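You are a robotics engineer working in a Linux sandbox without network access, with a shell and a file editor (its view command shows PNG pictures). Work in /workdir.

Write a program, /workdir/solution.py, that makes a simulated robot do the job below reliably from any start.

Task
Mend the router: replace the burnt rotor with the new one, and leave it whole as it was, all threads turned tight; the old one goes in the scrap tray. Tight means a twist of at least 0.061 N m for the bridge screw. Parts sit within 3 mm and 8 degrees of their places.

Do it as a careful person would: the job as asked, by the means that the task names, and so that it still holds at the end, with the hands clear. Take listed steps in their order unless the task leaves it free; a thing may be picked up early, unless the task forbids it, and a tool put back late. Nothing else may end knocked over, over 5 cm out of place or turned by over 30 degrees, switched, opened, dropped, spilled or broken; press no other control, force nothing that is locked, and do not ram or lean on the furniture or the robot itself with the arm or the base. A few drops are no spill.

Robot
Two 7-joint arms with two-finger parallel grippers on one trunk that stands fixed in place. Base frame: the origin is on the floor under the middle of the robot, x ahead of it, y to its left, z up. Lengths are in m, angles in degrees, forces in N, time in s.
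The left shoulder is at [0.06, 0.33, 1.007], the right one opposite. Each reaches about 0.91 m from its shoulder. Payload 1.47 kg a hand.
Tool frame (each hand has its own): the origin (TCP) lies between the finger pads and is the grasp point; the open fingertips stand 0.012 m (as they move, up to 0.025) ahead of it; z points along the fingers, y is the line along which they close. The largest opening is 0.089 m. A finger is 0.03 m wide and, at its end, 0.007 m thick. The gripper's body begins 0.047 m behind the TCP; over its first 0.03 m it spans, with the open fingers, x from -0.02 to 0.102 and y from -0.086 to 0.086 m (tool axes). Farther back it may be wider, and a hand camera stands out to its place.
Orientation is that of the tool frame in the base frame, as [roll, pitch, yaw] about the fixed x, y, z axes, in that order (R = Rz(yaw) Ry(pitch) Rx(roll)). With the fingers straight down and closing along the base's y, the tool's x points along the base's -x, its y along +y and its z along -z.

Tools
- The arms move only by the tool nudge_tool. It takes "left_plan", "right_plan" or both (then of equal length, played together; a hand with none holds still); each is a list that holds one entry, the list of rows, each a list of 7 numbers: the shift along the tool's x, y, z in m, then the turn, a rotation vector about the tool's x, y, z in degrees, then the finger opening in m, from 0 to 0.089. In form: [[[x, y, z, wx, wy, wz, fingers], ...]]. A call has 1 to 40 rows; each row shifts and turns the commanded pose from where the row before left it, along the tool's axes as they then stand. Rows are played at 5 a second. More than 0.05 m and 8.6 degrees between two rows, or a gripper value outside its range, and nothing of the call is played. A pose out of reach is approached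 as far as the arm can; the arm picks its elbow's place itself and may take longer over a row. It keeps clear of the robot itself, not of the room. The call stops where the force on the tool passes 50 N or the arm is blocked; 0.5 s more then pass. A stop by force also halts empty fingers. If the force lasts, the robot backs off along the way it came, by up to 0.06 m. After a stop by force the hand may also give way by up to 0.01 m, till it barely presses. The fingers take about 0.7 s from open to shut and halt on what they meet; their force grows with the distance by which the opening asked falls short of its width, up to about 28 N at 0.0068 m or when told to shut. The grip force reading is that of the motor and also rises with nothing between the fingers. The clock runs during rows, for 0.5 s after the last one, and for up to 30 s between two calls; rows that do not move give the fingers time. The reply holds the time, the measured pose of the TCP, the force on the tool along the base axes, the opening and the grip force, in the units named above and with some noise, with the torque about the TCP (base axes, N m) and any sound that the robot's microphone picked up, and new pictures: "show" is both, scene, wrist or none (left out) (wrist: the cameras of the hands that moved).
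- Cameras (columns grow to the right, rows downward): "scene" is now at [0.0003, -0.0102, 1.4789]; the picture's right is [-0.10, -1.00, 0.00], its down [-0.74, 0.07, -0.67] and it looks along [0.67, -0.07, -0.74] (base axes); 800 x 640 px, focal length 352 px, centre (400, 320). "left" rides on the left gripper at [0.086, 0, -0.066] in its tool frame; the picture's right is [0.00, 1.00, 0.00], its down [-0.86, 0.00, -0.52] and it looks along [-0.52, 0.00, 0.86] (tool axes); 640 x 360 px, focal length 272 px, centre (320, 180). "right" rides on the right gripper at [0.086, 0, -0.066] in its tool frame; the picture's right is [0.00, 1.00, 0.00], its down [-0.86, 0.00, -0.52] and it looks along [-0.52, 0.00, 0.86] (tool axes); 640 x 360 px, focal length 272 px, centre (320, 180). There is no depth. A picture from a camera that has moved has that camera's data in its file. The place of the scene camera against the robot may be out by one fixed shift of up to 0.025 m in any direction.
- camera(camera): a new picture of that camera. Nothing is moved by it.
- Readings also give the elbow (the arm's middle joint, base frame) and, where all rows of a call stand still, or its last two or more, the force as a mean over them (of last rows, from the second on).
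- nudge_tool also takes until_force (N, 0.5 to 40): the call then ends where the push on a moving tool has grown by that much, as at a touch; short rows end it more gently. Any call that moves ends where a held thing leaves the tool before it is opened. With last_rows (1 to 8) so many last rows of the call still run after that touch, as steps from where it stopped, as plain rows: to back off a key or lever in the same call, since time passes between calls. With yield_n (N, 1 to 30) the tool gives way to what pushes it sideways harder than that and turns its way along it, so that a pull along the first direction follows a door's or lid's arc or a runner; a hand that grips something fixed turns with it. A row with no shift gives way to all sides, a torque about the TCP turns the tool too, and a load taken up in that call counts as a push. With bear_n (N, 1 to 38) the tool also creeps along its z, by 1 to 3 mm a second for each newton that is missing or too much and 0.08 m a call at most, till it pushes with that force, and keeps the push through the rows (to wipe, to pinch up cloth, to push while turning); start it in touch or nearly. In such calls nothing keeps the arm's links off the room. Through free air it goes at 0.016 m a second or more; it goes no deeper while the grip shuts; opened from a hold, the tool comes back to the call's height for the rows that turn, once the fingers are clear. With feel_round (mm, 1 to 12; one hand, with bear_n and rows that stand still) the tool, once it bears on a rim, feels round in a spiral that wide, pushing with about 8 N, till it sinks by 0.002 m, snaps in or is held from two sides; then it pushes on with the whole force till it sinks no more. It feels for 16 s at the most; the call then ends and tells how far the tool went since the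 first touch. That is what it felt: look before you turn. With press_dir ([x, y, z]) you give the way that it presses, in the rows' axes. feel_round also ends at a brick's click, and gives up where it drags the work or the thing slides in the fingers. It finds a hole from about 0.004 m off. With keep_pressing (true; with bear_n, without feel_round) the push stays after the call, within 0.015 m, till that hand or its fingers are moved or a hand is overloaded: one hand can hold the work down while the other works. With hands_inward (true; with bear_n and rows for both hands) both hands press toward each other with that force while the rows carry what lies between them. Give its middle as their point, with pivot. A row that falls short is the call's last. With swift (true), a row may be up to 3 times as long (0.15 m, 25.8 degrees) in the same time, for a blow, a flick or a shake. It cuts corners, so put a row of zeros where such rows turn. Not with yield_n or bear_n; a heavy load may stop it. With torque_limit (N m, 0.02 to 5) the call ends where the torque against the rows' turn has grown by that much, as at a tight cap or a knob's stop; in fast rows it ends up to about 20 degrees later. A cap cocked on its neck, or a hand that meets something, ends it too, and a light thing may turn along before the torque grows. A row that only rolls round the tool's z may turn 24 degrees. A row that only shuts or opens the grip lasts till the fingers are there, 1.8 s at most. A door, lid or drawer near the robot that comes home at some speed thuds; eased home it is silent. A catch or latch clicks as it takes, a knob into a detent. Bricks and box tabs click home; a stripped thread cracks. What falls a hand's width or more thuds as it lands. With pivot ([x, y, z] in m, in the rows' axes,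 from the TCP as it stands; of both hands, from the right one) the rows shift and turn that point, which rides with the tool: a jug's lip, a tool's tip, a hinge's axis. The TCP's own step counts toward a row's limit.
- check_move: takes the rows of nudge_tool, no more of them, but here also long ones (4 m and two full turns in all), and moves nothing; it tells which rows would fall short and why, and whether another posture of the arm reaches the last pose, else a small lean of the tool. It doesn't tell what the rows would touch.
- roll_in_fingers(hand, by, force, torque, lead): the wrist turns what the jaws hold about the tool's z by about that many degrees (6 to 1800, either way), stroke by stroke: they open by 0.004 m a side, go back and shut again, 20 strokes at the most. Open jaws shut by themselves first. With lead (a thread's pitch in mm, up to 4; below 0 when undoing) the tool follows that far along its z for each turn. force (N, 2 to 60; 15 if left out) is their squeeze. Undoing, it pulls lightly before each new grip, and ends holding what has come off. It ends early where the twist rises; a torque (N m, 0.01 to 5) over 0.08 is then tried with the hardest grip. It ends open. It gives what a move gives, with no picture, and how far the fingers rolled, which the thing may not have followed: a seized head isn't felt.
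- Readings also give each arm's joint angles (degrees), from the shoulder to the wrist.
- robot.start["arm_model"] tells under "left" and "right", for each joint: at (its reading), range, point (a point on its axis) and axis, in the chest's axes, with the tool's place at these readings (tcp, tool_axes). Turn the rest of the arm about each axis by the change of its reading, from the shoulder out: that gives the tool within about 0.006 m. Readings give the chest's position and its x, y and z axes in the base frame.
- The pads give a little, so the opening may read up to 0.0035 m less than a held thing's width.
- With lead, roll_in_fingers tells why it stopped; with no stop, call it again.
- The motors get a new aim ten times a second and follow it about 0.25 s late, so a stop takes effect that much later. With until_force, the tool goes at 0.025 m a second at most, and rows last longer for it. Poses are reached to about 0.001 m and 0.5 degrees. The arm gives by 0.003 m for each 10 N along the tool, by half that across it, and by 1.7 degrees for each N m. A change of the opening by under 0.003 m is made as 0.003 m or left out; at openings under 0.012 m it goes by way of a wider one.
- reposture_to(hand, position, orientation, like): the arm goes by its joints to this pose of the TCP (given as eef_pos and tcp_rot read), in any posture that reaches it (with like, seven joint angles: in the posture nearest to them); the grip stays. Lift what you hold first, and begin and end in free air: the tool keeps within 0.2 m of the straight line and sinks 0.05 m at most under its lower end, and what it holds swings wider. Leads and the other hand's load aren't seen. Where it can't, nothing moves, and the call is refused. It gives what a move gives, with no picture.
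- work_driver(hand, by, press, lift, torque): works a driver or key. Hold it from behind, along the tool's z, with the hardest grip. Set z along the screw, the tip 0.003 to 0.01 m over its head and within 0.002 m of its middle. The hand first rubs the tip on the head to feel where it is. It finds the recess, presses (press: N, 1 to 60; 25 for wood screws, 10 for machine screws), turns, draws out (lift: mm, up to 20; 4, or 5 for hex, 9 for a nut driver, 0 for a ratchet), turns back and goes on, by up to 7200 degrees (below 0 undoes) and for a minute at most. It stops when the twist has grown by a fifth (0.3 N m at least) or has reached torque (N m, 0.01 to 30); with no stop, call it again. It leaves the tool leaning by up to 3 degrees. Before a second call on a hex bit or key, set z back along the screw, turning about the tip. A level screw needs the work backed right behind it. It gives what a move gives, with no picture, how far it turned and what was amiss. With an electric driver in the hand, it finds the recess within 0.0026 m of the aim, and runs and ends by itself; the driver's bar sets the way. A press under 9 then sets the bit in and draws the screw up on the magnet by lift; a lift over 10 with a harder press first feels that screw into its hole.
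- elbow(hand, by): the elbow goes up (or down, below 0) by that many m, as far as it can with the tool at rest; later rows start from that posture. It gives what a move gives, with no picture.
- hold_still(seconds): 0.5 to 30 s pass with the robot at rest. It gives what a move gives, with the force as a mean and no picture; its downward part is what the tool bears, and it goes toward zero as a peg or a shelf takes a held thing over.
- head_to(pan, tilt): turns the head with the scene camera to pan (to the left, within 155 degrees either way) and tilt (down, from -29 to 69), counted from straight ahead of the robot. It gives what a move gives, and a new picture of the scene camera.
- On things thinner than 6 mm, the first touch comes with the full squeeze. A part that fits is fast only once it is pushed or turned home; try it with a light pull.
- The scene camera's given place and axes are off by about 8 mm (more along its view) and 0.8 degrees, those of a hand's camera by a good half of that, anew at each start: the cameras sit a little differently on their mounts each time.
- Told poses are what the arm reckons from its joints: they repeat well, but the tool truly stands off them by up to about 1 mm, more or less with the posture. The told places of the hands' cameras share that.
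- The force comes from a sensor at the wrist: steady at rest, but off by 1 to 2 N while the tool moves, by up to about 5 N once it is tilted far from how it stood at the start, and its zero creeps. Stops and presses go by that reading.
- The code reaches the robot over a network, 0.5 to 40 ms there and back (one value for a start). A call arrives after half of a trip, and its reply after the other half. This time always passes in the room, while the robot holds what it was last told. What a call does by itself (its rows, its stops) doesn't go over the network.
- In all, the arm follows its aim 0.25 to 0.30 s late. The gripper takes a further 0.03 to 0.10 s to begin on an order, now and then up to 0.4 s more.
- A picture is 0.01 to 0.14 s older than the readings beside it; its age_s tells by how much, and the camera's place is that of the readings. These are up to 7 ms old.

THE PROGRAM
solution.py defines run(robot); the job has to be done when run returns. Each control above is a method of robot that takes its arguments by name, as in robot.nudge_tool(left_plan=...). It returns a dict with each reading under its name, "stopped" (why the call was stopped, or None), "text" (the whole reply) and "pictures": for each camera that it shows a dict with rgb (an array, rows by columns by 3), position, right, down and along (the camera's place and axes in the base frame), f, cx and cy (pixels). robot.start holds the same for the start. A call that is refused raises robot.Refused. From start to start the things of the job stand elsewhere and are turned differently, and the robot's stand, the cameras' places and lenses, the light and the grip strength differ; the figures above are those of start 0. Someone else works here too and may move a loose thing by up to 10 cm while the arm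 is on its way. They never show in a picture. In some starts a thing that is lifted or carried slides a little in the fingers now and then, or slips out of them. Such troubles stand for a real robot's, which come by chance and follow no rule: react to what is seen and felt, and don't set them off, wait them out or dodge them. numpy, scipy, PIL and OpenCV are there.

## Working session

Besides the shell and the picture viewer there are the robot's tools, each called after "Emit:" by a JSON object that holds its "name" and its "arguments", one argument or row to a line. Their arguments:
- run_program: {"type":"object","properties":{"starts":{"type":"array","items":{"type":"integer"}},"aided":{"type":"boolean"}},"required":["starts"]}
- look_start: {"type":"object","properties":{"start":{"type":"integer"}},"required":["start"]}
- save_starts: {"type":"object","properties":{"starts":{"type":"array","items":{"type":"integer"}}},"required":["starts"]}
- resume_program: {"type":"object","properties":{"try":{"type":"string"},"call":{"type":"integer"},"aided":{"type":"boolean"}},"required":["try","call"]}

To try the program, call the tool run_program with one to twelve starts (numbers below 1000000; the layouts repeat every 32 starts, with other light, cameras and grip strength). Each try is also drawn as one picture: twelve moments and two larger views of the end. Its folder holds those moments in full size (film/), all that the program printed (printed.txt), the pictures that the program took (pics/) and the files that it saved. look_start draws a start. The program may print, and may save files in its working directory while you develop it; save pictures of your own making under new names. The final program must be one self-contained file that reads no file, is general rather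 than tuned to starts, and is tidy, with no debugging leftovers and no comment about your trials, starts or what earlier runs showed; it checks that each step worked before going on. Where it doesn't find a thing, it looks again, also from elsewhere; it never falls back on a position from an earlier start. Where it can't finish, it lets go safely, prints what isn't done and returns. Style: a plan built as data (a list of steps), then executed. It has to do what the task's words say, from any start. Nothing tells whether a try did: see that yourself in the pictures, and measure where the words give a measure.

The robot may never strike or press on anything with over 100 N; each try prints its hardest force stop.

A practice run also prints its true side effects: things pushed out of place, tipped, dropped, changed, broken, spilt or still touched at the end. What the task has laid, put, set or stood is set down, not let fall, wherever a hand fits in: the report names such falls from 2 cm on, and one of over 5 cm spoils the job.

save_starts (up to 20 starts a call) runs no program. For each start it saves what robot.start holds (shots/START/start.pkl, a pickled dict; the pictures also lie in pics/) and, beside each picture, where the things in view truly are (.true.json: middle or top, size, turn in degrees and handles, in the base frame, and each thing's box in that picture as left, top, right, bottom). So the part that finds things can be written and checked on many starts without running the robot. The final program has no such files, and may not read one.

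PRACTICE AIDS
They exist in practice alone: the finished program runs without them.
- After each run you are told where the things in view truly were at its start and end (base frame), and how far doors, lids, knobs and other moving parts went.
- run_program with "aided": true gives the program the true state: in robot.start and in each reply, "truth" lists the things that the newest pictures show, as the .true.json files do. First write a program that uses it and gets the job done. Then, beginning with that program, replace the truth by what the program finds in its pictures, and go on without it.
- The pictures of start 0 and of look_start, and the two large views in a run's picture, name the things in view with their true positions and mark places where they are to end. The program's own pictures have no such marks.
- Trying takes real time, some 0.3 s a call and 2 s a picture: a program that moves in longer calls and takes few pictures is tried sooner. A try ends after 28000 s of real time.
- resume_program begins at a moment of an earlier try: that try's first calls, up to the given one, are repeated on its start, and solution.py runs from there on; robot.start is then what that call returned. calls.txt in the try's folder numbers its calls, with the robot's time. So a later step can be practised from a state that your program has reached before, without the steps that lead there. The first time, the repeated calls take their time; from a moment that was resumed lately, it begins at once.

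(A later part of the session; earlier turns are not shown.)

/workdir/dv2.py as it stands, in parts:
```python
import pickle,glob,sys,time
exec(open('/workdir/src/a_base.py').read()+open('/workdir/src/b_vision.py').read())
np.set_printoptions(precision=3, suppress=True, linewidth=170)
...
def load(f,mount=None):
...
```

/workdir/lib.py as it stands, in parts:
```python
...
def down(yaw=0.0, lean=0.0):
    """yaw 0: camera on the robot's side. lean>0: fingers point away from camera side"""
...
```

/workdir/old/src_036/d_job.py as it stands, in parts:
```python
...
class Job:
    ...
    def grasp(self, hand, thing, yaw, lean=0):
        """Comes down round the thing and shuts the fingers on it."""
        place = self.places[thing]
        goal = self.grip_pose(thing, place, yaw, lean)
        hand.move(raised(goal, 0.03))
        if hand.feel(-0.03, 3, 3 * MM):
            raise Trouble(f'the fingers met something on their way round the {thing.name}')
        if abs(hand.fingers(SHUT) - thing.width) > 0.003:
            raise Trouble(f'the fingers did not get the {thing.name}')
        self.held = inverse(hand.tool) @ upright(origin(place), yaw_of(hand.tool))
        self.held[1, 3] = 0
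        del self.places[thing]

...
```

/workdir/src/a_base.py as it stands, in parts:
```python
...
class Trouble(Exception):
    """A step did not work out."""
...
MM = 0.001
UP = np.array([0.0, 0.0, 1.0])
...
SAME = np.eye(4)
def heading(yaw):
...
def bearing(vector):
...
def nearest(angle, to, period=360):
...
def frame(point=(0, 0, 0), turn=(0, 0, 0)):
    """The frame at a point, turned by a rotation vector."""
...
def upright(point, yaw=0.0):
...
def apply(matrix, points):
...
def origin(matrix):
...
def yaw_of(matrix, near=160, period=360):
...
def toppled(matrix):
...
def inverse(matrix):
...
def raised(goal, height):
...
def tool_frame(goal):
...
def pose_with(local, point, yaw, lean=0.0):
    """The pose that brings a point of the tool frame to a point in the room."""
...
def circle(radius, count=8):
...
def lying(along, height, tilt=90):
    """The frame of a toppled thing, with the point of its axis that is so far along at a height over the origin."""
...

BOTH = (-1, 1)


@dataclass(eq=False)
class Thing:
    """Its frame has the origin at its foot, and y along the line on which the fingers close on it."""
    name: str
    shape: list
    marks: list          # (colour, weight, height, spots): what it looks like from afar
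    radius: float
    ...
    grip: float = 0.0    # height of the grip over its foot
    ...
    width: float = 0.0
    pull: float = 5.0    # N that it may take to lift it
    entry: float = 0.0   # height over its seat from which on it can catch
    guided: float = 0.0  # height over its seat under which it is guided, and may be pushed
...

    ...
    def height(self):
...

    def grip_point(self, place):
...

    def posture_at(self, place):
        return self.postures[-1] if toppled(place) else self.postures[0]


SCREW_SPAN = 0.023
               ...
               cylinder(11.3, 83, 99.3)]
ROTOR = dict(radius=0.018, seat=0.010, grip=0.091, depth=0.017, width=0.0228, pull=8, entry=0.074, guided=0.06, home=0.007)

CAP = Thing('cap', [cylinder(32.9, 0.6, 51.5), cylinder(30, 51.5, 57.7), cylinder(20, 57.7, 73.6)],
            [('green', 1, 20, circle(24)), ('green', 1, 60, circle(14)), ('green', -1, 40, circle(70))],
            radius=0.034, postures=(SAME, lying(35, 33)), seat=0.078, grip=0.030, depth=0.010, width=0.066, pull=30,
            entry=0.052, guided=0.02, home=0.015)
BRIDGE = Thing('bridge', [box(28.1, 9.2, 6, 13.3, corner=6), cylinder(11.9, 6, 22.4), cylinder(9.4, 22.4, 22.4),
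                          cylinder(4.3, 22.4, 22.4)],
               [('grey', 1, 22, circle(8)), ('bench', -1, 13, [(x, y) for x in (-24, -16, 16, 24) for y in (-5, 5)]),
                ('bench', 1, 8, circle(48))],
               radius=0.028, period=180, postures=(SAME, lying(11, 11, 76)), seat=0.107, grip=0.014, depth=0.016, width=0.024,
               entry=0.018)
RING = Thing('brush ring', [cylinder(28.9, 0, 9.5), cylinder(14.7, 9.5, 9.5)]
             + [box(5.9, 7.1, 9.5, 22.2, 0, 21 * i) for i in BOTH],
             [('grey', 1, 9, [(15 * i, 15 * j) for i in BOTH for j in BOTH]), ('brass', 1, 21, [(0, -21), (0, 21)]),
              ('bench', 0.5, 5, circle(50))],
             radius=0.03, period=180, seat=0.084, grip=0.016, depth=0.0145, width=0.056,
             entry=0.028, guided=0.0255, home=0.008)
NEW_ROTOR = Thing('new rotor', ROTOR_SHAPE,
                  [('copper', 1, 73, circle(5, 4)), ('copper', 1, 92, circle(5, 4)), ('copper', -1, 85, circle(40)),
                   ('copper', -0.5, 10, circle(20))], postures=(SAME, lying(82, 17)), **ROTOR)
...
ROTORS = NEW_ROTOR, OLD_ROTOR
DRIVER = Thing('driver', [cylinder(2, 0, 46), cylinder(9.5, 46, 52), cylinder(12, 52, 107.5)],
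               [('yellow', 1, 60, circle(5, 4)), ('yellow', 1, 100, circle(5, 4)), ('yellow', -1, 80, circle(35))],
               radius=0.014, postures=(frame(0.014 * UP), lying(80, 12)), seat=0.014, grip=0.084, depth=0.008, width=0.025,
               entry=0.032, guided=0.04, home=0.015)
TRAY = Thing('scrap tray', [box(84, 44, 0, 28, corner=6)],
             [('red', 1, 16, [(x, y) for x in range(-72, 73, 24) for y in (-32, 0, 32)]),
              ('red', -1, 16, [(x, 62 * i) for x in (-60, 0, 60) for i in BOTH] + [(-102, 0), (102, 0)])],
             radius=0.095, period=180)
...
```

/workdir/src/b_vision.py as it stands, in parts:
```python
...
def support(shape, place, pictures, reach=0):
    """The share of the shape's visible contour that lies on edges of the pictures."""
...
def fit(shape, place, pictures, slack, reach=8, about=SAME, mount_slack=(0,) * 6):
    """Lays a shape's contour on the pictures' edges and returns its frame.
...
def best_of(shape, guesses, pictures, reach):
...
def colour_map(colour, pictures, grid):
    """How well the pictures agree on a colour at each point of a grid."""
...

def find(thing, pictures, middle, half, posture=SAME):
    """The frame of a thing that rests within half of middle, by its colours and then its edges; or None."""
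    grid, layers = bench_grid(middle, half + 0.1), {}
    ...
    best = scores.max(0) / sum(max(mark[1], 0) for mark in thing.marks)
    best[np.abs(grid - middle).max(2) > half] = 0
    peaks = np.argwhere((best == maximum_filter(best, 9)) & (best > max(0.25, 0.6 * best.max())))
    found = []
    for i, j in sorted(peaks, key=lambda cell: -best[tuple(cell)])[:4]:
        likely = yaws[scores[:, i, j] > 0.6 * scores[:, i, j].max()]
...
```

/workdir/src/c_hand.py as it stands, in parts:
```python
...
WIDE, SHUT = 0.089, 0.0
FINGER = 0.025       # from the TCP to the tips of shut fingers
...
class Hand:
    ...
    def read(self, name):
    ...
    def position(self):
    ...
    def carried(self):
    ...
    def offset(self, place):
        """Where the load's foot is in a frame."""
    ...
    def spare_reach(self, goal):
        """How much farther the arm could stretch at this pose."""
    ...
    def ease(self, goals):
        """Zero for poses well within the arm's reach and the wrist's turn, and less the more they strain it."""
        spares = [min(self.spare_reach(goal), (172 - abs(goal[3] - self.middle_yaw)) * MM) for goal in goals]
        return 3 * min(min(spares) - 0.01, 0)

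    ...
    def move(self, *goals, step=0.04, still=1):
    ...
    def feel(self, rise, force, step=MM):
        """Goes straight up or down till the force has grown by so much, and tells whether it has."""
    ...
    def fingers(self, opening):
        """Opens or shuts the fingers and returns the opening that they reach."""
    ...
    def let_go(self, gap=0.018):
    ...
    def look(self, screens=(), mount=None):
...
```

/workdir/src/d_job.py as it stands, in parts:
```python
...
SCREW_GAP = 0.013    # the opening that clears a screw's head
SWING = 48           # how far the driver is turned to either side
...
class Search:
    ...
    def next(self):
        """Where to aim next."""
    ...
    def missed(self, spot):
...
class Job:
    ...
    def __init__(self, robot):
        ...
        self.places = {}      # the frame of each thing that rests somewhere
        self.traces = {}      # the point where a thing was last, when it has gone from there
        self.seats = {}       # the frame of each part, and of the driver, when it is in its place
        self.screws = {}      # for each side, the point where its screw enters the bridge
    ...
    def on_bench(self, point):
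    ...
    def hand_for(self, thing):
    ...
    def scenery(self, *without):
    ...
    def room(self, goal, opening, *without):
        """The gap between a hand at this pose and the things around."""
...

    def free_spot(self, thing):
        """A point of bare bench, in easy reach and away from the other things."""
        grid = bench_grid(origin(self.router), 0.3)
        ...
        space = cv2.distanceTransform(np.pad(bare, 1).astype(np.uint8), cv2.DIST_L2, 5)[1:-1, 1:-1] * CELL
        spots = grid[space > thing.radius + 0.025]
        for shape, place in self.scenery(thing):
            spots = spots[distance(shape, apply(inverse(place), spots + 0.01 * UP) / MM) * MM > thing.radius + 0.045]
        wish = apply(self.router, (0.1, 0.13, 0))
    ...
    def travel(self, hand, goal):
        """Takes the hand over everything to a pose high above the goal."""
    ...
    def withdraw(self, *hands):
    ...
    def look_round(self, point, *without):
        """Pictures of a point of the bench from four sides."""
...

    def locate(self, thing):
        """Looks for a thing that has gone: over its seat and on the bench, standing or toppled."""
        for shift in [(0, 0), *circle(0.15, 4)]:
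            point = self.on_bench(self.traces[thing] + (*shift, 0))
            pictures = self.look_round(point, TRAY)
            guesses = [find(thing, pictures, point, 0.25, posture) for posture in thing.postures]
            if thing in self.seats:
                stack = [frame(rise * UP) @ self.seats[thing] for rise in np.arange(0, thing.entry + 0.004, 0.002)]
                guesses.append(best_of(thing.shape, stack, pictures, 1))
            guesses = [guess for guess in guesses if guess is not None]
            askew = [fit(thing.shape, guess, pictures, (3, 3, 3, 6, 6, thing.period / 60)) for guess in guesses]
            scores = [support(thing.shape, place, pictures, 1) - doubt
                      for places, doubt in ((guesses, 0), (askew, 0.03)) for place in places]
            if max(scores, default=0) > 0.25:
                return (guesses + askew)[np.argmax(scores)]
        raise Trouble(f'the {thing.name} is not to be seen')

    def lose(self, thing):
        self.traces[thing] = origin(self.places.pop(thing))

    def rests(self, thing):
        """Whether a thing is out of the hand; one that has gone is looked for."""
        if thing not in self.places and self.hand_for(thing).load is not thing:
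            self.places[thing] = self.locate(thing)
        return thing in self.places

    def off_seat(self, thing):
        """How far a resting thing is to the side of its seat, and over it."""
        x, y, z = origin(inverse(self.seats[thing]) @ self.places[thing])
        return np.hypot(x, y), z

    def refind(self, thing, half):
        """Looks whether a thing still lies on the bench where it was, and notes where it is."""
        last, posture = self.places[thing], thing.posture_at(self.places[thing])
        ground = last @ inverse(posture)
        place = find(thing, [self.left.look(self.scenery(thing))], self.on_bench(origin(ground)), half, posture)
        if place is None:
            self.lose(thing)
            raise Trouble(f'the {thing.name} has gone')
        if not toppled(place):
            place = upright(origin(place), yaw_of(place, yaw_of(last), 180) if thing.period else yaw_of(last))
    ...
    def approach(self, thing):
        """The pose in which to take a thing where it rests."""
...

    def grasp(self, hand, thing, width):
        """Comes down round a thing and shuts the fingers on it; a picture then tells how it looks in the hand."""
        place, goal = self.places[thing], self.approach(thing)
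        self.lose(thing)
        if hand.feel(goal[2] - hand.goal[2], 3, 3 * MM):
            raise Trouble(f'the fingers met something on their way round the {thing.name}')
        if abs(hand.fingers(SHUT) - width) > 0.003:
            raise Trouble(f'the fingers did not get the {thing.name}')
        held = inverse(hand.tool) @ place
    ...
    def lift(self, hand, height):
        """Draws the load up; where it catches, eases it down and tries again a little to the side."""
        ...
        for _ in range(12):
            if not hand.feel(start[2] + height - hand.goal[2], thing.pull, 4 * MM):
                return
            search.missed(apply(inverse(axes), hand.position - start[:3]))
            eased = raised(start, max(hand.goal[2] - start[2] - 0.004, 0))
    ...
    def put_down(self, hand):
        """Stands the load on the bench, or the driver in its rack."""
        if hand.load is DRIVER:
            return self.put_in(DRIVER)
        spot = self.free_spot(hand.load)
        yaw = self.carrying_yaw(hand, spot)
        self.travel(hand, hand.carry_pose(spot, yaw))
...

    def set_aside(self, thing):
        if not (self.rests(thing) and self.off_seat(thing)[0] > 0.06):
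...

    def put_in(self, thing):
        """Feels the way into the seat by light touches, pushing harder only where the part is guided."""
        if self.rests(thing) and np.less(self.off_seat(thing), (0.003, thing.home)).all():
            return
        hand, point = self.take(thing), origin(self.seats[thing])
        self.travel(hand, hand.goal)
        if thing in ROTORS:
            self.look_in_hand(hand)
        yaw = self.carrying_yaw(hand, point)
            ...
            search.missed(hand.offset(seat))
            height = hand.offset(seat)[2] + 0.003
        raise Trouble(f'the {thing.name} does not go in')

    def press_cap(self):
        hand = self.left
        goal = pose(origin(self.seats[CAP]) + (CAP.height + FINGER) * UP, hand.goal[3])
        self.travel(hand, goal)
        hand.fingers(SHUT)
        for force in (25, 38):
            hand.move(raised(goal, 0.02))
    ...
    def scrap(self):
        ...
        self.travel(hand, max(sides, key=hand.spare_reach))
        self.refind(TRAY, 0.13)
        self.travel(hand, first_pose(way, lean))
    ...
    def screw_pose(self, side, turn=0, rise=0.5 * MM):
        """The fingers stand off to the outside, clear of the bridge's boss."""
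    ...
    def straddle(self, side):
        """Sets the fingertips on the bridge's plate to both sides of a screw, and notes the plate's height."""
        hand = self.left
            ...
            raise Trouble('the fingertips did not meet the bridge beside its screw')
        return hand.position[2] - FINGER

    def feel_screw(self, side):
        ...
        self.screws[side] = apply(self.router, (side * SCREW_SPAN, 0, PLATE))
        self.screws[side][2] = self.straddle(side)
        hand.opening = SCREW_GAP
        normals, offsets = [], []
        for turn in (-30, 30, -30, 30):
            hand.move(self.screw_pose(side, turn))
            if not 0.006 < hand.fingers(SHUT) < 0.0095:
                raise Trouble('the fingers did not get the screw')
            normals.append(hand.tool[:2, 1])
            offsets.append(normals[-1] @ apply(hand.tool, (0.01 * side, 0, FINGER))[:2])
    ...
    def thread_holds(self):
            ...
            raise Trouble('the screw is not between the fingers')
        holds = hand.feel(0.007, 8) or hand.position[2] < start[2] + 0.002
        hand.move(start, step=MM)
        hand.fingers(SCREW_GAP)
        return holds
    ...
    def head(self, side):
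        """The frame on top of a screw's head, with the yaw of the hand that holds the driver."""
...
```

```bash
cd /workdir && python - <<'E'
import pickle,glob,numpy as np
for d in sorted(glob.glob('runs/03[68]_*')):
    T={}
    for f in sorted(glob.glob(d+'/p00*.pkl')):
        for t in pickle.load(open(f,'rb')).get('truth') or []: T.setdefault(t['name'],t)
    c=T.get('router cap'); l=T.get('leaflet')
    print(d[5:], list(T) if d.endswith('45') else '', c and c['centre'], l and {k:v for k,v in l.items() if k not in('box','name')})
E
```

```text
036_start36  [0.699, 0.144, 0.856] {'centre': [0.908, 0.326, 0.873], 'size': [0.42, 0.193, 0.265], 'yaw': -72.0, 'tilt': 0, 'foot_top_z': [0.74, 1.005]}
036_start37  [0.549, -0.006, 0.856] {'centre': [0.897, -0.033, 0.873], 'size': [0.42, 0.193, 0.265], 'yaw': -69.0, 'tilt': 0, 'foot_top_z': [0.74, 1.005]}
036_start38  [0.649, -0.006, 0.856] {'centre': [1.003, 0.004, 0.873], 'size': [0.42, 0.193, 0.265], 'yaw': -92.0, 'tilt': 0, 'foot_top_z': [0.74, 1.005]}
036_start42  [0.549, 0.044, 0.856] {'centre': [0.806, 0.186, 0.873], 'size': [0.42, 0.193, 0.265], 'yaw': -96.0, 'tilt': 0, 'foot_top_z': [0.74, 1.005]}
036_start45 ['new rotor', 'router cap', 'scrap tray inside', 'scrap tray', 'hex screwdriver', 'leaflet'] [0.649, -0.006, 0.856] {'centre': [0.859, 0.137, 0.873], 'size': [0.42, 0.193, 0.265], 'yaw': -76.0, 'tilt': 0, 'foot_top_z': [0.74, 1.005]}
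036_start47  [0.549, 0.094, 0.856] {'centre': [0.84, 0.125, 0.873], 'size': [0.42, 0.193, 0.265], 'yaw': -85.0, 'tilt': 0, 'foot_top_z': [0.74, 1.005]}
036_start48  [0.649, 0.044, 0.856] {'centre': [0.988, 0.154, 0.873], 'size': [0.42, 0.193, 0.265], 'yaw': -89.0, 'tilt': 0, 'foot_top_z': [0.74, 1.005]}
036_start50  [0.599, -0.006, 0.856] {'centre': [0.917, -0.044, 0.873], 'size': [0.42, 0.193, 0.265], 'yaw': -80.0, 'tilt': 0, 'foot_top_z': [0.74, 1.005]}
036_start51  [0.649, 0.044, 0.856] {'centre': [0.988, 0.076, 0.873], 'size': [0.42, 0.193, 0.265], 'yaw': -78.0, 'tilt': 0, 'foot_top_z': [0.74, 1.005]}
036_start52  [0.549, -0.006, 0.856] {'centre': [0.783, 0.049, 0.873], 'size': [0.42, 0.193, 0.265], 'yaw': -68.0, 'tilt': 0, 'foot_top_z': [0.74, 1.005]}
036_start54  [0.548, -0.056, 0.856] {'centre': [0.871, 0.059, 0.873], 'size': [0.42, 0.193, 0.265], 'yaw': -82.0, 'tilt': 0, 'foot_top_z': [0.74, 1.005]}
036_start55  [0.649, 0.044, 0.856] {'centre': [0.921, 0.112, 0.873], 'size': [0.42, 0.193, 0.265], 'yaw': -70.0, 'tilt': 0, 'foot_top_z': [0.74, 1.005]}
038_start36  [0.699, 0.144, 0.856] {'centre': [0.908, 0.326, 0.873], 'size': [0.42, 0.193, 0.265], 'yaw': -72.0, 'tilt': 0, 'foot_top_z': [0.74, 1.005]}
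038_start45 ['new rotor', 'router cap', 'scrap tray inside', 'scrap tray', 'hex screwdriver', 'leaflet'] [0.649, -0.006, 0.856] {'centre': [0.859, 0.137, 0.873], 'size': [0.42, 0.193, 0.265], 'yaw': -76.0, 'tilt': 0, 'foot_top_z': [0.74, 1.005]}
038_start48  [0.649, 0.044, 0.856] {'centre': [0.988, 0.154, 0.873], 'size': [0.42, 0.193, 0.265], 'yaw': -89.0, 'tilt': 0, 'foot_top_z': [0.74, 1.005]}
038_start50  [0.599, -0.006, 0.856] {'centre': [0.917, -0.044, 0.873], 'size': [0.42, 0.193, 0.265], 'yaw': -80.0, 'tilt': 0, 'foot_top_z': [0.74, 1.005]}
```

```bash
cd /workdir && cp -r src old/src_038 && python - <<'E'
import re
def sub(f,a,b,n=1):
    s=open(f).read(); assert s.count(a)>=1,(f,a); assert n!=1 or s.count(a)==1,(f,a,s.count(a)); open(f,'w').write(s.replace(a,b))
A,B,C,D='src/a_base.py','src/b_vision.py','src/c_hand.py','src/d_job.py'
sub(A,"""    pull: float = 5.0    # N that it may take to lift it
""","""    leans: tuple = (-10, 10)       # between which the hand can put it in
    pull: float = 10.0   # N that it may take to lift it
""")
sub(A,"""
    def posture_at(self, place):
        return self.postures[-1] if toppled(place) else self.postures[0]
""",'''
    def turned_like(self, place, former):
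        """Of the frames in which it looks the same, the one that is turned least from a former one."""
        yaw = yaw_of(place, yaw_of(former), self.period) if self.period else yaw_of(former)
        return place if toppled(place) else place @ frame(turn=(yaw - yaw_of(place)) * UP)
''')
sub(A,"""BOTH = (-1, 1)
""","""BOTH = (-1, 1)
STANDING = (-70, 40)      # the hand's leans between which it can stand a thing on the bench
""")
sub(A,"""ROTOR = dict(radius=0.018, seat=0.010, grip=0.091, depth=0.017, width=0.0228, pull=8, entry=0.074, guided=0.06, home=0.007)""",
"""ROTOR = dict(radius=0.018, seat=0.010, grip=0.091, depth=0.017, width=0.0228, leans=STANDING, pull=8, entry=0.074,
             guided=0.06, home=0.007)""")
sub(A,"""               radius=0.028, period=180, postures=(SAME, lying(11, 11, 76)), seat=0.107, grip=0.014, depth=0.016, width=0.024,
               entry=0.018)""","""               radius=0.028, period=180, postures=(SAME, lying(11, 11, 76)), seat=0.107, grip=0.014, depth=0.016,
               width=0.024, pull=18, entry=0.018)""")
sub(A,"""seat=0.014, grip=0.084, depth=0.008, width=0.025,
               entry=0.032,""","""seat=0.014, grip=0.084, depth=0.008,
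               width=0.025, leans=(-65, -15), entry=0.032,""")
sub(B,'''def find(thing, pictures, middle, half, posture=SAME):
    """The frame of a thing that rests within half of middle, by its colours and then its edges; or None."""''',
'''def find(thing, pictures, middle, half, posture=SAME, earlier=()):
    """The frame of a thing that rests within half of middle, by its colours and then its edges; or None.

    With earlier pictures, it is looked for only where these show bare bench or the tray.
    """''')
sub(B,"""    best[np.abs(grid - middle).max(2) > half] = 0
""","""    best[np.abs(grid - middle).max(2) > half] = 0
    if earlier:
        best[colour_map('bench', earlier, grid) + colour_map('red', earlier, grid) < 0.25] = 0
""")
sub(C,'''        """Zero for poses well within the arm's reach and the wrist's turn, and less the more they strain it."""
        spares = [min(self.spare_reach(goal), (172 - abs(goal[3] - self.middle_yaw)) * MM) for goal in goals]
        return 3 * min(min(spares) - 0.01, 0)''','''        """Zero for poses well within the arm's reach and the wrist's turn and bend, and less the more they strain it."""
        spares = [(self.spare_reach(goal), (172 - abs(goal[3] - self.middle_yaw)) * MM,
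                   0.1 * (0.65 - tool_frame(goal)[:3, 2] @ heading(bearing(self.shoulder - goal[:3])))) for goal in goals]
        return 3 * min(np.min(spares) - 0.01, 0)''')
s=open(D).read()
a=s.index("    def locate(self, thing):"); b=s.index("    def grasp(self, hand, thing, width):")
s=s[:a]+'''    def locate(self, thing):
        """Looks for a thing that has gone: where it was, over its seat and on the bench, standing or toppled."""
        earlier = self.overview if thing in self.former else ()
        for shift in [(0, 0), *circle(0.15, 4)]:
            point = self.on_bench(self.traces[thing] + (*shift, 0))
            pictures = self.look_round(point, TRAY)
            guesses = [find(thing, pictures, point, 0.25, posture, earlier) for posture in thing.postures]
            if thing in self.seats:
                stack = [frame(rise * UP) @ self.seats[thing] for rise in np.arange(0, thing.entry + 0.004, 0.002)]
                guesses.append(best_of(thing.shape, stack, pictures, 1))
            guesses = [guess for guess in (*guesses, self.former.get(thing)) if guess is not None]
            askew = [fit(thing.shape, guess, pictures, (3, 3, 3, 6, 6, thing.period / 60)) for guess in guesses]
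            scores = [support(thing.shape, place, pictures, 1) - doubt
                      for places, doubt in ((guesses, 0), (askew, 0.04)) for place in places]
            if max(scores, default=0) > 0.28:
                place = (guesses + askew)[np.argmax(scores)]
                return thing.turned_like(place, self.former.get(thing, place))
        raise Trouble(f'the {thing.name} is not to be seen')

    def lose(self, thing):
        self.former[thing] = self.places.pop(thing)
        self.traces[thing] = origin(self.former[thing])

    def holder(self, thing):
        return next((hand for hand in (self.left, self.right) if hand.load is thing), None)

    def rests(self, thing):
        """Whether a thing is out of the hands; one that has gone is looked for."""
        if thing not in self.places and not self.holder(thing):
            self.places[thing] = self.locate(thing)
        return thing in self.places

    def off_seat(self, thing):
        """How far a resting thing is to the side of its seat, and over it."""
        x, y, z = origin(inverse(self.seats[thing]) @ self.places[thing])
        return np.hypot(x, y), z

    def refind(self, thing):
        """Looks whether a thing still stands on the bench where it was, and notes where it is."""
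        last, pictures = self.places[thing], [self.left.look(self.scenery(thing))]
        ground = upright(self.on_bench(origin(last)), yaw_of(last))
        place = fit(thing.shape, ground, pictures, (10, 10, 0, 0, 0, thing.period / 18))
        if support(thing.shape, place, pictures, 2) < 0.35:
            place = find(thing, pictures, origin(ground), 0.13)
        if place is None:
            self.lose(thing)
            raise Trouble(f'the {thing.name} has gone')
        way = np.linalg.norm(origin(place - last)[:2])
        if way > 0.003 or thing is NEW_ROTOR:
            self.places[thing] = thing.turned_like(place, last)
        if way > 0.012:
            raise Trouble(f'the {thing.name} has moved')

    # ------------------------------------------------------------ taking things

    def grip_pose(self, thing, place, hand, yaw, lean):
        """The pose that has the pads on a thing, with the fingertips over the bench."""
        point, tilt = thing.grip_point(place), np.radians(lean)
        tips = point[2] - (FINGER - thing.depth) * np.cos(tilt) - 0.015 * abs(np.sin(tilt))
        goal = pose_with(thing.depth * UP, point, nearest(yaw, hand.middle_yaw), lean)
        return raised(goal, max(origin(self.router)[2] + 0.002 - tips, 0))

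    def way_to_take(self, thing):
        """The hand, yaw and lean with which to take a thing where it rests."""
        own, place = self.hand_for(thing), self.places[thing]
        stands = [(place, 0), (frame(0.12 * UP) @ place, 0)]      # where it is to be reached, and at what turn
        detours = []                                              # ways after which it has to be laid down again
        if toppled(place):
            top = bearing(place[:3, 2])
            ways = [(own, top, -60), (own, top + 180, 30)]
            detours = list(product((self.left, self.right), (top, top + 180), (0, -15, 15, -30, -45, -60)))
        elif thing is DRIVER:
            ways = [(own, yaw_of(self.seats[DRIVER]), lean) for lean in range(-20, -65, -5)]
            stands += [(self.head(side), SWING * i) for side in BOTH for i in BOTH]
        elif thing not in ROTORS:
            ways = [(own, yaw_of(place), 0), (own, yaw_of(place) + 180, 0)]
        elif self.off_seat(thing)[0] < 0.02:
            ways = [(own, yaw_of(self.router), 0)]
        else:
            turns = sorted(range(-90, 200, 15), key=abs)
            ways = [(own, yaw_of(self.router) + turn, lean) for lean in (0, 12, 24, 36) for turn in turns]

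        def merit(way):
            hand, yaw, lean = way
            goals = [self.grip_pose(thing, stand, hand, yaw + turn, lean) for stand, turn in stands]
            cost = 0.015 * ways.index(way) / len(ways) if way in ways else 0.015 + 1e-4 * abs(lean)
            return hand.ease(goals) + min(self.room(goals[0], thing.width + 0.02, thing), 0.025) - cost

        return max(ways + detours, key=merit)

    def take(self, thing):
        """Gets a thing from wherever it is into its hand, held so that it can be put in, and returns that hand."""
        for _ in range(4):
            hand = self.pick_up(thing) if self.rests(thing) else self.holder(thing)
            if hand is self.hand_for(thing) and thing.leans[0] < hand.upright_lean < thing.leans[1]:
                return hand
            self.put_down(hand)
        raise Trouble(f'there is no good grip on the {thing.name}')

    def pick_up(self, thing):
        hand, *way = self.way_to_take(thing)
        fallen = toppled(self.places[thing])
        width = 2 * thing.radius if fallen and thing.period else thing.width

        def over(height):
            return raised(self.grip_pose(thing, self.places[thing], hand, *way), height)

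        self.withdraw(self.left if hand is self.right else self.right)
        hand.opening = min(width + 0.02, WIDE)
        self.travel(hand, over(0))
        hover = 0.03 + thing.height - thing.grip
        if hand is self.left and not fallen and self.off_seat(thing)[0] > 0.06:
            self.refind(thing)
            hand.move(over(hover + 0.003), still=2)
            self.refind(thing)
            way = self.way_to_take(thing)[1:] if thing.period else way
        hand.move(over(hover), still=2)
        self.grasp(hand, thing, over(0), width)
        self.lift(hand, max(thing.entry + 0.008, 0.05))
        return hand

'''+s[b:]
open(D,'w').write(s)
sub(D,'''    def grasp(self, hand, thing, width):''','''    def grasp(self, hand, thing, goal, width):''')
sub(D,'''        place, goal = self.places[thing], self.approach(thing)
''','''        place = self.places[thing]
''')
sub(D,'''        self.traces = {}      # the point where a thing was last, when it has gone from there
''','''        self.former = {}      # the frame in which a thing rested last, when it has gone from there
        self.traces = {}      # the point near which to look for it
''')
sub(D,"search.missed(apply(inverse(axes), hand.position - start[:3]))","search.missed(search.aim)")
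sub(D,"if not hand.feel(start[2] + height - hand.goal[2], thing.pull, 4 * MM):","if not hand.feel(start[2] + height - hand.goal[2], thing.pull, 3 * MM):")
sub(D,'''    def free_spot(self, thing):
        """A point of bare bench, in easy reach and away from the other things."""''','''    def free_spot(self, thing, radius):
        """The middle of a circle of bare bench, in easy reach and away from the other things."""''')
sub(D,"space > thing.radius + 0.025","space > radius + 0.025")
sub(D,"* MM > thing.radius + 0.045","* MM > radius + 0.045")
sub(D,'''        """Stands the load on the bench, or the driver in its rack."""
        if hand.load is DRIVER:
            return self.put_in(DRIVER)
        spot = self.free_spot(hand.load)
''','''        """Stands the load on the bench, or the driver in its rack; what the hand can't stand up, it lays down."""
        if hand is not self.hand_for(hand.load) or not STANDING[0] < hand.upright_lean < STANDING[1]:
            return self.lay_down(hand)
        if hand.load is DRIVER:
            return self.insert(hand)
        spot = self.free_spot(hand.load, hand.load.radius)
''')
sub(D,'''    def set_aside(self, thing):''','''    def lay_down(self, hand):
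        """Lays the load on a free spot, with its top toward the shoulder of the hand that is to stand it up."""
        thing, (yaw, lean) = hand.load, hand.goal[3:]
        spot = self.free_spot(thing, max(thing.radius, thing.height / 2))
        yaw += bearing(self.hand_for(thing).shoulder - spot) - bearing(hand.carried[:3, 2])
        middle = apply(hand.held, thing.height / 2 * UP)
        goals = [pose_with(middle, spot + 0.07 * UP, nearest(yaw + turn, hand.middle_yaw), lean)
                 for turn in sorted(range(-180, 180, 20), key=abs)]
        goal = max(goals, key=lambda goal: hand.ease([goal]))
        self.travel(hand, goal)
        hand.move(goal)
        if not hand.feel(-0.07, 2.5, 2 * MM):
            raise Trouble(f'the {thing.name} did not meet the bench')
        self.traces[thing] = spot
        hand.let_go()
        hand.move(raised(hand.goal, 0.08), step=0.02)

    def set_aside(self, thing):''')
sub(D,'''    def put_in(self, thing):
        """Feels the way into the seat by light touches, pushing harder only where the part is guided."""
        if self.rests(thing) and np.less(self.off_seat(thing), (0.003, thing.home)).all():
            return
        hand, point = self.take(thing), origin(self.seats[thing])
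''','''    def put_in(self, thing):
        if not (self.rests(thing) and np.less(self.off_seat(thing), (0.003, thing.home)).all()):
            self.insert(self.take(thing))

    def insert(self, hand):
        """Feels the way into the load's seat by light touches, pushing harder only where it is guided."""
        thing, point = hand.load, origin(self.seats[hand.load])
''')
sub(D,'''            height = hand.offset(seat)[2] + 0.003
        raise Trouble''','''            height = hand.offset(seat)[2] + 0.003
        if thing in (RING, BRIDGE, CAP):
            self.put_down(hand)
        raise Trouble''')
sub(D,"self.refind(TRAY, 0.13)","self.refind(TRAY)")
sub(D,'''        """Sets the fingertips on the bridge's plate to both sides of a screw, and notes the plate's height."""''','''        """Sets the fingertips on the bridge's plate to both sides of a screw, and returns the plate's height."""''')
sub(D,'''        return hand.position[2] - FINGER
''','''        plate = hand.position[2] - FINGER
        hand.move(raised(hand.goal, 0.5 * MM))
        if not 0.006 < hand.fingers(SHUT) < 0.0095:
            raise Trouble('the fingers did not get the screw')
        hand.fingers(SCREW_GAP)
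        return plate
''')
sub(D,'''        hand.opening = SCREW_GAP
        normals''','''        normals''')
sub(D,'''            if not 0.006 < hand.fingers(SHUT) < 0.0095:
                raise Trouble('the fingers did not get the screw')
            normals''','''            hand.fingers(SHUT)
            normals''')
sub(D,'''        holds = hand.feel(0.007, 8) or hand.position[2] < start[2] + 0.002
        hand.move(start, step=MM)
''','''        holds = hand.feel(0.005, 8) or hand.position[2] < start[2] + 0.002
        if holds:
            hand.move(start, step=MM)
''')
sub(D,'''        hand = self.left
        if hand.position[2] > self.screw_pose(side)[2] + 0.003:
            self.straddle(side)
            hand.fingers(SCREW_GAP)
''','''        if self.left.position[2] > self.screw_pose(side)[2] + 0.003:
            self.straddle(side)
''')
sub(D,'''            self.straddle(side)
            self.left.fingers(SCREW_GAP)
''','''            self.straddle(side)
''')
E
python build.py && grep -n "approach\|posture_at" src/*.py; awk 'length>125{print FILENAME": "FNR}' src/*.py
```

```text
src/a_base.py: 197
```

Emit:
{"name": "run_program", "arguments": {
  "starts": [36,48,50,4,11,17,8,21],
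  "aided": true
}}

```text
start 36: the program ran to its end; ended at 1055 s after 317 calls; force stops 0; side effects: none; picture: runs/039_start36/film.png
truly, at the start (base frame, m): new rotor middle [0.699, 0.368, 0.8], turned -123.0 degrees; router cap middle [0.699, 0.144, 0.856], turned -81.0 degrees; scrap tray inside top [0.621, -0.109, 0.744], turned -71.0 degrees
truly, at the end (base frame, m): router cap middle [0.699, 0.144, 0.856], turned -81.0 degrees; burnt rotor middle [0.622, -0.105, 0.762], turned 20.0 degrees; scrap tray inside top [0.621, -0.109, 0.744], turned -71.0 degrees; large carton middle [0.161, -0.714, 0.768], turned -81.0 degrees
! 9 t458 stopped in row 8 (left hand): the held thing left the tool; the comman
The router is mended.
end: t 1055.3 calls 317 pictures 41

start 48: the program ran to its end; ended at 1098 s after 339 calls; force stops 0; side effects: none; picture: runs/039_start48/film.png
truly, at the start (base frame, m): new rotor middle [0.775, 0.088, 0.8], turned -48.0 degrees; router cap middle [0.649, 0.044, 0.856], turned -81.0 degrees; scrap tray inside top [0.549, -0.183, 0.744], turned -72.0 degrees; scrap tray middle [0.549, -0.183, 0.754], turned -72.0 degrees
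truly, at the end (base frame, m): router cap middle [0.649, 0.044, 0.856], turned -82.0 degrees; burnt rotor middle [0.55, -0.177, 0.761], turned 19.0 degrees; scrap tray inside top [0.549, -0.183, 0.744], turned -72.0 degrees
! 10 t520 stopped in row 14 (left hand): the held thing left the tool; the comma
! 16 t997 stopped in row 8 (right hand): the held thing left the tool; the comma
The router is mended.
end: t 1097.7 calls 339 pictures 51

start 50: the program ran to its end; ended at 1098 s after 353 calls; force stops 0; side effects: none; picture: runs/039_start50/film.png
truly, at the start (base frame, m): new rotor middle [0.537, 0.064, 0.8], turned 91.0 degrees; router cap middle [0.599, -0.006, 0.856], turned -81.0 degrees; scrap tray inside top [0.486, -0.323, 0.744], turned -75.0 degrees; scrap tray middle [0.486, -0.323, 0.754], turned -75.0 degrees; hex screwdriver middle [0.682, -0.216, 0.808], turned -81.0 degrees
truly, at the end (base frame, m): router cap middle [0.599, -0.006, 0.856], turned -82.0 degrees; burnt rotor middle [0.49, -0.316, 0.761], turned 16.0 degrees; scrap tray inside top [0.486, -0.323, 0.744], turned -75.0 degrees; scrap tray middle [0.486, -0.323, 0.754], turned -75.0 degrees
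The router is mended.
end: t 1098.4 calls 353 pictures 41

start 4: the program ran to its end; ended at 1047 s after 310 calls; force stops 0; side effects: none; picture: runs/039_start4/film.png
truly, at the start (base frame, m): new rotor middle [0.699, 0.368, 0.8], turned -123.0 degrees; router cap middle [0.699, 0.144, 0.856], turned -81.0 degrees; scrap tray inside top [0.621, -0.109, 0.744], turned -71.0 degrees; scrap tray middle [0.621, -0.109, 0.754], turned -71.0 degrees
truly, at the end (base frame, m): router cap middle [0.698, 0.144, 0.857], turned -81.0 degrees; burnt rotor middle [0.623, -0.102, 0.761], turned 19.0 degrees; scrap tray inside top [0.621, -0.109, 0.744], turned -71.0 degrees; large carton middle [0.161, -0.714, 0.768], turned -81.0 degrees
The router is mended.
end: t 1047.2 calls 310 pictures 41

start 11: the program ran to its end; ended at 1033 s after 310 calls; force stops 0; side effects: none; picture: runs/039_start11/film.png
truly, at the start (base frame, m): new rotor middle [0.555, -0.053, 0.8], turned 173.0 degrees; router cap middle [0.649, -0.006, 0.856], turned -81.0 degrees; scrap tray inside top [0.622, -0.332, 0.744], turned -90.0 degrees
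truly, at the end (base frame, m): router cap middle [0.649, -0.006, 0.857], turned -81.0 degrees; burnt rotor middle [0.621, -0.329, 0.761], turned -174.0 degrees; scrap tray inside top [0.622, -0.332, 0.744], turned -90.0 degrees
The router is mended.
end: t 1033.4 calls 310 pictures 42

start 17: the program ran to its end; ended at 1298 s after 396 calls; force stops 0; side effects: none; picture: runs/039_start17/film.png
truly, at the start (base frame, m): new rotor middle [0.679, -0.031, 0.8], turned 107.0 degrees; router cap middle [0.649, 0.044, 0.856], turned -81.0 degrees; scrap tray inside top [0.586, -0.282, 0.744], turned -101.0 degrees; scrap tray middle [0.586, -0.282, 0.754], turned -101.0 degrees; hex screwdriver middle [0.732, -0.166, 0.808], turned -81.0 degrees
truly, at the end (base frame, m): router cap middle [0.649, 0.044, 0.856], turned -81.0 degrees; burnt rotor middle [0.585, -0.273, 0.761], turned 175.0 degrees; scrap tray inside top [0.586, -0.282, 0.744], turned -101.0 degrees
! 9 t581 the new rotor did not stay where it was put
! 10 t746 the brush ring has moved
! 17 t1231 stopped in row 36 (right hand): the arm was blocked (forearm on someth
The router is mended.
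end: t 1297.5 calls 396 pictures 66

start 8: the program ran to its end; ended at 1059 s after 329 calls; force stops 0; side effects: none; picture: runs/039_start8/film.png
truly, at the start (base frame, m): new rotor middle [0.658, 0.302, 0.8], turned 69.0 degrees; router cap middle [0.549, 0.094, 0.856], turned -81.0 degrees; scrap tray inside top [0.499, -0.195, 0.744], turned -76.0 degrees; hex screwdriver middle [0.632, -0.116, 0.808], turned -81.0 degrees; scrap tray middle [0.499, -0.195, 0.754], turned -76.0 degrees
truly, at the end (base frame, m): router cap middle [0.549, 0.094, 0.857], turned -81.0 degrees; burnt rotor middle [0.496, -0.19, 0.761], turned -166.0 degrees; scrap tray inside top [0.499, -0.195, 0.744], turned -76.0 degrees
The router is mended.
end: t 1058.7 calls 329 pictures 44

start 21: the program ran to its end; ended at 499 s after 187 calls; force stops 15, the hardest at 62 N; side effects: rt burnt is still touched; picture: runs/039_start21/film.png
truly, at the start (base frame, m): new rotor middle [0.509, -0.047, 0.8], turned 51.0 degrees; router cap middle [0.549, 0.044, 0.856], turned -81.0 degrees; scrap tray inside top [0.478, -0.267, 0.744], turned -95.0 degrees; scrap tray middle [0.478, -0.267, 0.754], turned -95.0 degrees; hex screwdriver middle [0.632, -0.166, 0.808], turned -81.0 degrees
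truly, at the end (base frame, m): new rotor middle [0.509, -0.047, 0.8], turned 51.0 degrees; brush ring middle [0.369, 0.001, 0.857], turned -94.0 degrees; bearing bridge middle [0.465, 0.196, 0.751], turned -82.0 degrees; bridge screw middle [0.46, 0.219, 0.75], turned 145.0 degrees; bridge screw middle [0.467, 0.174, 0.75], turned 172.0 degrees; router cap middle [0.408, 0.104, 0.778], turned -81.0 degrees; burnt rotor middle [0.369, 0.003, 0.84], turned -91.0 degrees; scrap tray inside top [0.478, -0.267, 0.744], turned -95.0 degrees; hex screwdriver middle [0.632, -0.166, 0.808], turned -81.0 degrees; scrap tray middle [0.478, -0.267, 0.754], turned -95.0 degrees
! 7 t383 stopped in row 9 (left hand): the held thing left the tool; the comman
! 7 t390 stopped in row 5 (left hand): the force on the tool passed its limit a
! 7 t398 stopped in row 5 (left hand): the force on the tool passed its limit a
! 7 t406 stopped in row 5 (left hand): the force on the tool passed its limit a
! 7 t413 stopped in row 5 (left hand): the force on the tool passed its limit a
! 7 t421 stopped in row 5 (left hand): the force on the tool passed its limit a
! 7 t428 stopped in row 6 (left hand): the force on the tool passed its limit a
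! 7 t436 stopped in row 5 (left hand): the force on the tool passed its limit a
Could not set the brush ring aside: stopped in row 5 (left hand): the force on the tool passed its limit at 61 N (the readings are from after the stop); the commanded pose is now the measured one.
Not done: set the brush ring aside; lay the burnt rotor in the scrap tray; put the new rotor in; put the brush ring on; put the bridge on; run the first screw in; run the second screw in; tighten the first screw; tighten the second screw; put the driver back; put the cap on; press the cap home; take the hands away
end: t 499.2 calls 187 pictures 28
```

```bash
cd /workdir && python lg.py 039_start21 7 34 | grep -v "^ T bridge\|^ T bearing" | cut -c1-150 | head -60
```

```text
=== 7 set the brush ring aside (call 104, t 371)
 105 374.0 travel.move l n11 547.8 43.0 949.9 y99 l0 e [-0.5 0.1 -0.1] F [0.3 -0.3 0.] g 0.0763
 106 375.4 pick_up.move l n4 548.1 42.7 891.6 y99 l0 e [-0.2 -0.2 -0.] F [0.3 -0.4 0.] g 0.0763
 107 378.6 grasp.feel l n13 548.4 42.8 855.3 y99 l0 e [0.1 -0.1 -0.1] F [0.8 -0.6 -0.1] g 0.0763
 108 380.3 grasp.fingers l n4 548.3 42.9 855.4 y99 l0 e [-0. -0. -0.] F [0.8 -0.7 -0.1] g 0.056
 T brush ring [(0.548, 0.044, 0.835, -81.0, 0)]
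 picture p07_013.pkl
 GRASP brush ring [-0.08 0.00 30.45 | 0.00 179.90 0.00] mount [-1.06 0.55 2.28 | 0.00 -0.00 0.00]
 110 382.6 lift.feel l n17 548.8 42.8 880.9 y99 l0 e [0.5 -0.1 -24.5] F [0.3 -0.3 0.] g 0.0187 9 the held thing left the tool; the comman
 T brush ring [(0.549, 0.044, 0.835, -81.0, 0)]
!!! Trouble('stopped in row 9 the held thing left the tool; the commanded pose is now the measured one')
 111 383.9 back_off.fingers l n4 548.8 42.8 880.9 y99 l-0 e [0. 0. 0.] F [0.2 -0.1 0.3] g 0.0079
 112 386.5 back_off.feel l n10 549.1 42.8 921.5 y99 l-0 e [0.3 0. 0.6] F [0.4 -0.7 -3.6] g 0.0079
 T brush ring [(0.549, 0.044, 0.868, -81.0, 0)]
 T burnt rotor [(0.549, 0.044, 0.851, -81.0, 0)]
=== 7 set the brush ring aside (call 112, t 386)
 113 388.9 travel.move l n8 368.4 3.0 949.6 y99 l-0 e [0.1 0.1 -0.4] F [1. 0. -3.8] g 0.0079
 T brush ring [(0.368, 0.004, 0.891, -90.0, 0)]
 T burnt rotor [(0.368, 0.004, 0.874, -91.0, 0)]
 picture p07_014.pkl
 support look_in_hand 0.24
 support look_in_hand 0.10
 HELD brush ring change [0.00 0.00 -23.36 | 0.00 1.11 -0.00] TAKEN
 115 390.5 put_down.move l n5 374.1 -5.3 867.1 y99 l-0 e [5.8 -8.2 47.3] F [0. 0.4 -2.] g 0.0079 5 the force on the tool passed its limit a
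 T brush ring [(0.374, -0.002, 0.817, -91.0, 5)]
 T burnt rotor [(0.373, -0.001, 0.8, -91.0, 5)]
!!! Trouble('stopped in row 5 the force on the tool passed its limit at 50 N (the readings are from after the stop); the commanded pose is now the mea
 116 391.9 back_off.fingers l n4 374.1 -5.5 867.1 y99 l-1 e [0. -0.2 0.] F [0.3 -0.1 -2.] g 0.0079
 T brush ring [(0.374, -0.002, 0.817, -91.0, 4)]
 T burnt rotor [(0.373, -0.001, 0.8, -91.0, 4)]
 117 394.5 back_off.feel l n10 373.8 -6.1 906.2 y99 l-1 e [-0.3 -0.8 -0.9] F [0.2 -0.7 -3.7] g 0.0079
 T brush ring [(0.374, -0.003, 0.856, -91.0, 4)]
 T burnt rotor [(0.373, -0.002, 0.839, -91.0, 4)]
=== 7 set the brush ring aside (call 117, t 394)
 118 396.3 travel.move l n5 367.5 2.4 963.5 y99 l-0 e [-0.8 -0.5 -0.3] F [0.9 -0.9 -3.7] g 0.0079
 T brush ring [(0.368, 0.006, 0.914, -91.0, 5)]
 T burnt rotor [(0.367, 0.007, 0.897, -91.0, 5)]
 picture p07_015.pkl
 support look_in_hand 0.51
 support look_in_hand 0.31
 HELD brush ring change [2.19 0.00 -4.46 | -0.00 -5.38 -0.00] TAKEN
 120 398.0 put_down.move l n6 368.1 3.4 866.9 y99 l-5 e [0. -1.3 42.7] F [0.4 0. -1.9] g 0.0079 5 the force on the tool passed its limit a
 T brush ring [(0.368, 0.004, 0.817, -91.0, 1)]
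 T burnt rotor [(0.368, 0.005, 0.8, -91.0, 1)]
!!! Trouble('stopped in row 5 the force on the tool passed its limit at 50 N (the readings are from after the stop); the commanded pose is now the mea
 121 399.4 back_off.fingers l n4 368.2 3.3 866.9 y99 l-3 e [0.1 -0.1 0.] F [0.5 -0.1 -2.6] g 0.0079
 T brush ring [(0.369, 0.004, 0.817, -91.0, 1)]
 T burnt rotor [(0.368, 0.004, 0.8, -91.0, 1)]
 122 401.9 back_off.feel l n10 368.4 3.7 906.7 y99 l-3 e [0.3 0.3 -0.2] F [0.5 -0.3 -4.2] g 0.0079
 T brush ring [(0.369, 0.004, 0.857, -91.0, 1)]
 T burnt rotor [(0.369, 0.005, 0.84, -91.0, 1)]
=== 7 set the brush ring aside (call 122, t 402)
 123 403.8 travel.move l n5 368.7 5.3 968.3 y99 l-5 e [0.6 0.6 -0.] F [0.7 -0.1 -3.6] g 0.0079
 T brush ring [(0.369, 0.003, 0.919, -91.0, 2)]
 T burnt rotor [(0.369, 0.003, 0.902, -91.0, 2)]
 picture p07_016.pkl
 support look_in_hand 0.53
 support look_in_hand 0.51
 HELD brush ring change [0.41 -0.00 -2.25 | 0.00 -0.85 0.00] TAKEN
 125 405.5 put_down.move l n5 377.8 -7.4 866.8 y99 l-5 e [9.7 -12.1 40.3] F [0.7 -0.4 -2.7] g 0.0079 5 the force on the tool passed its limit a
```

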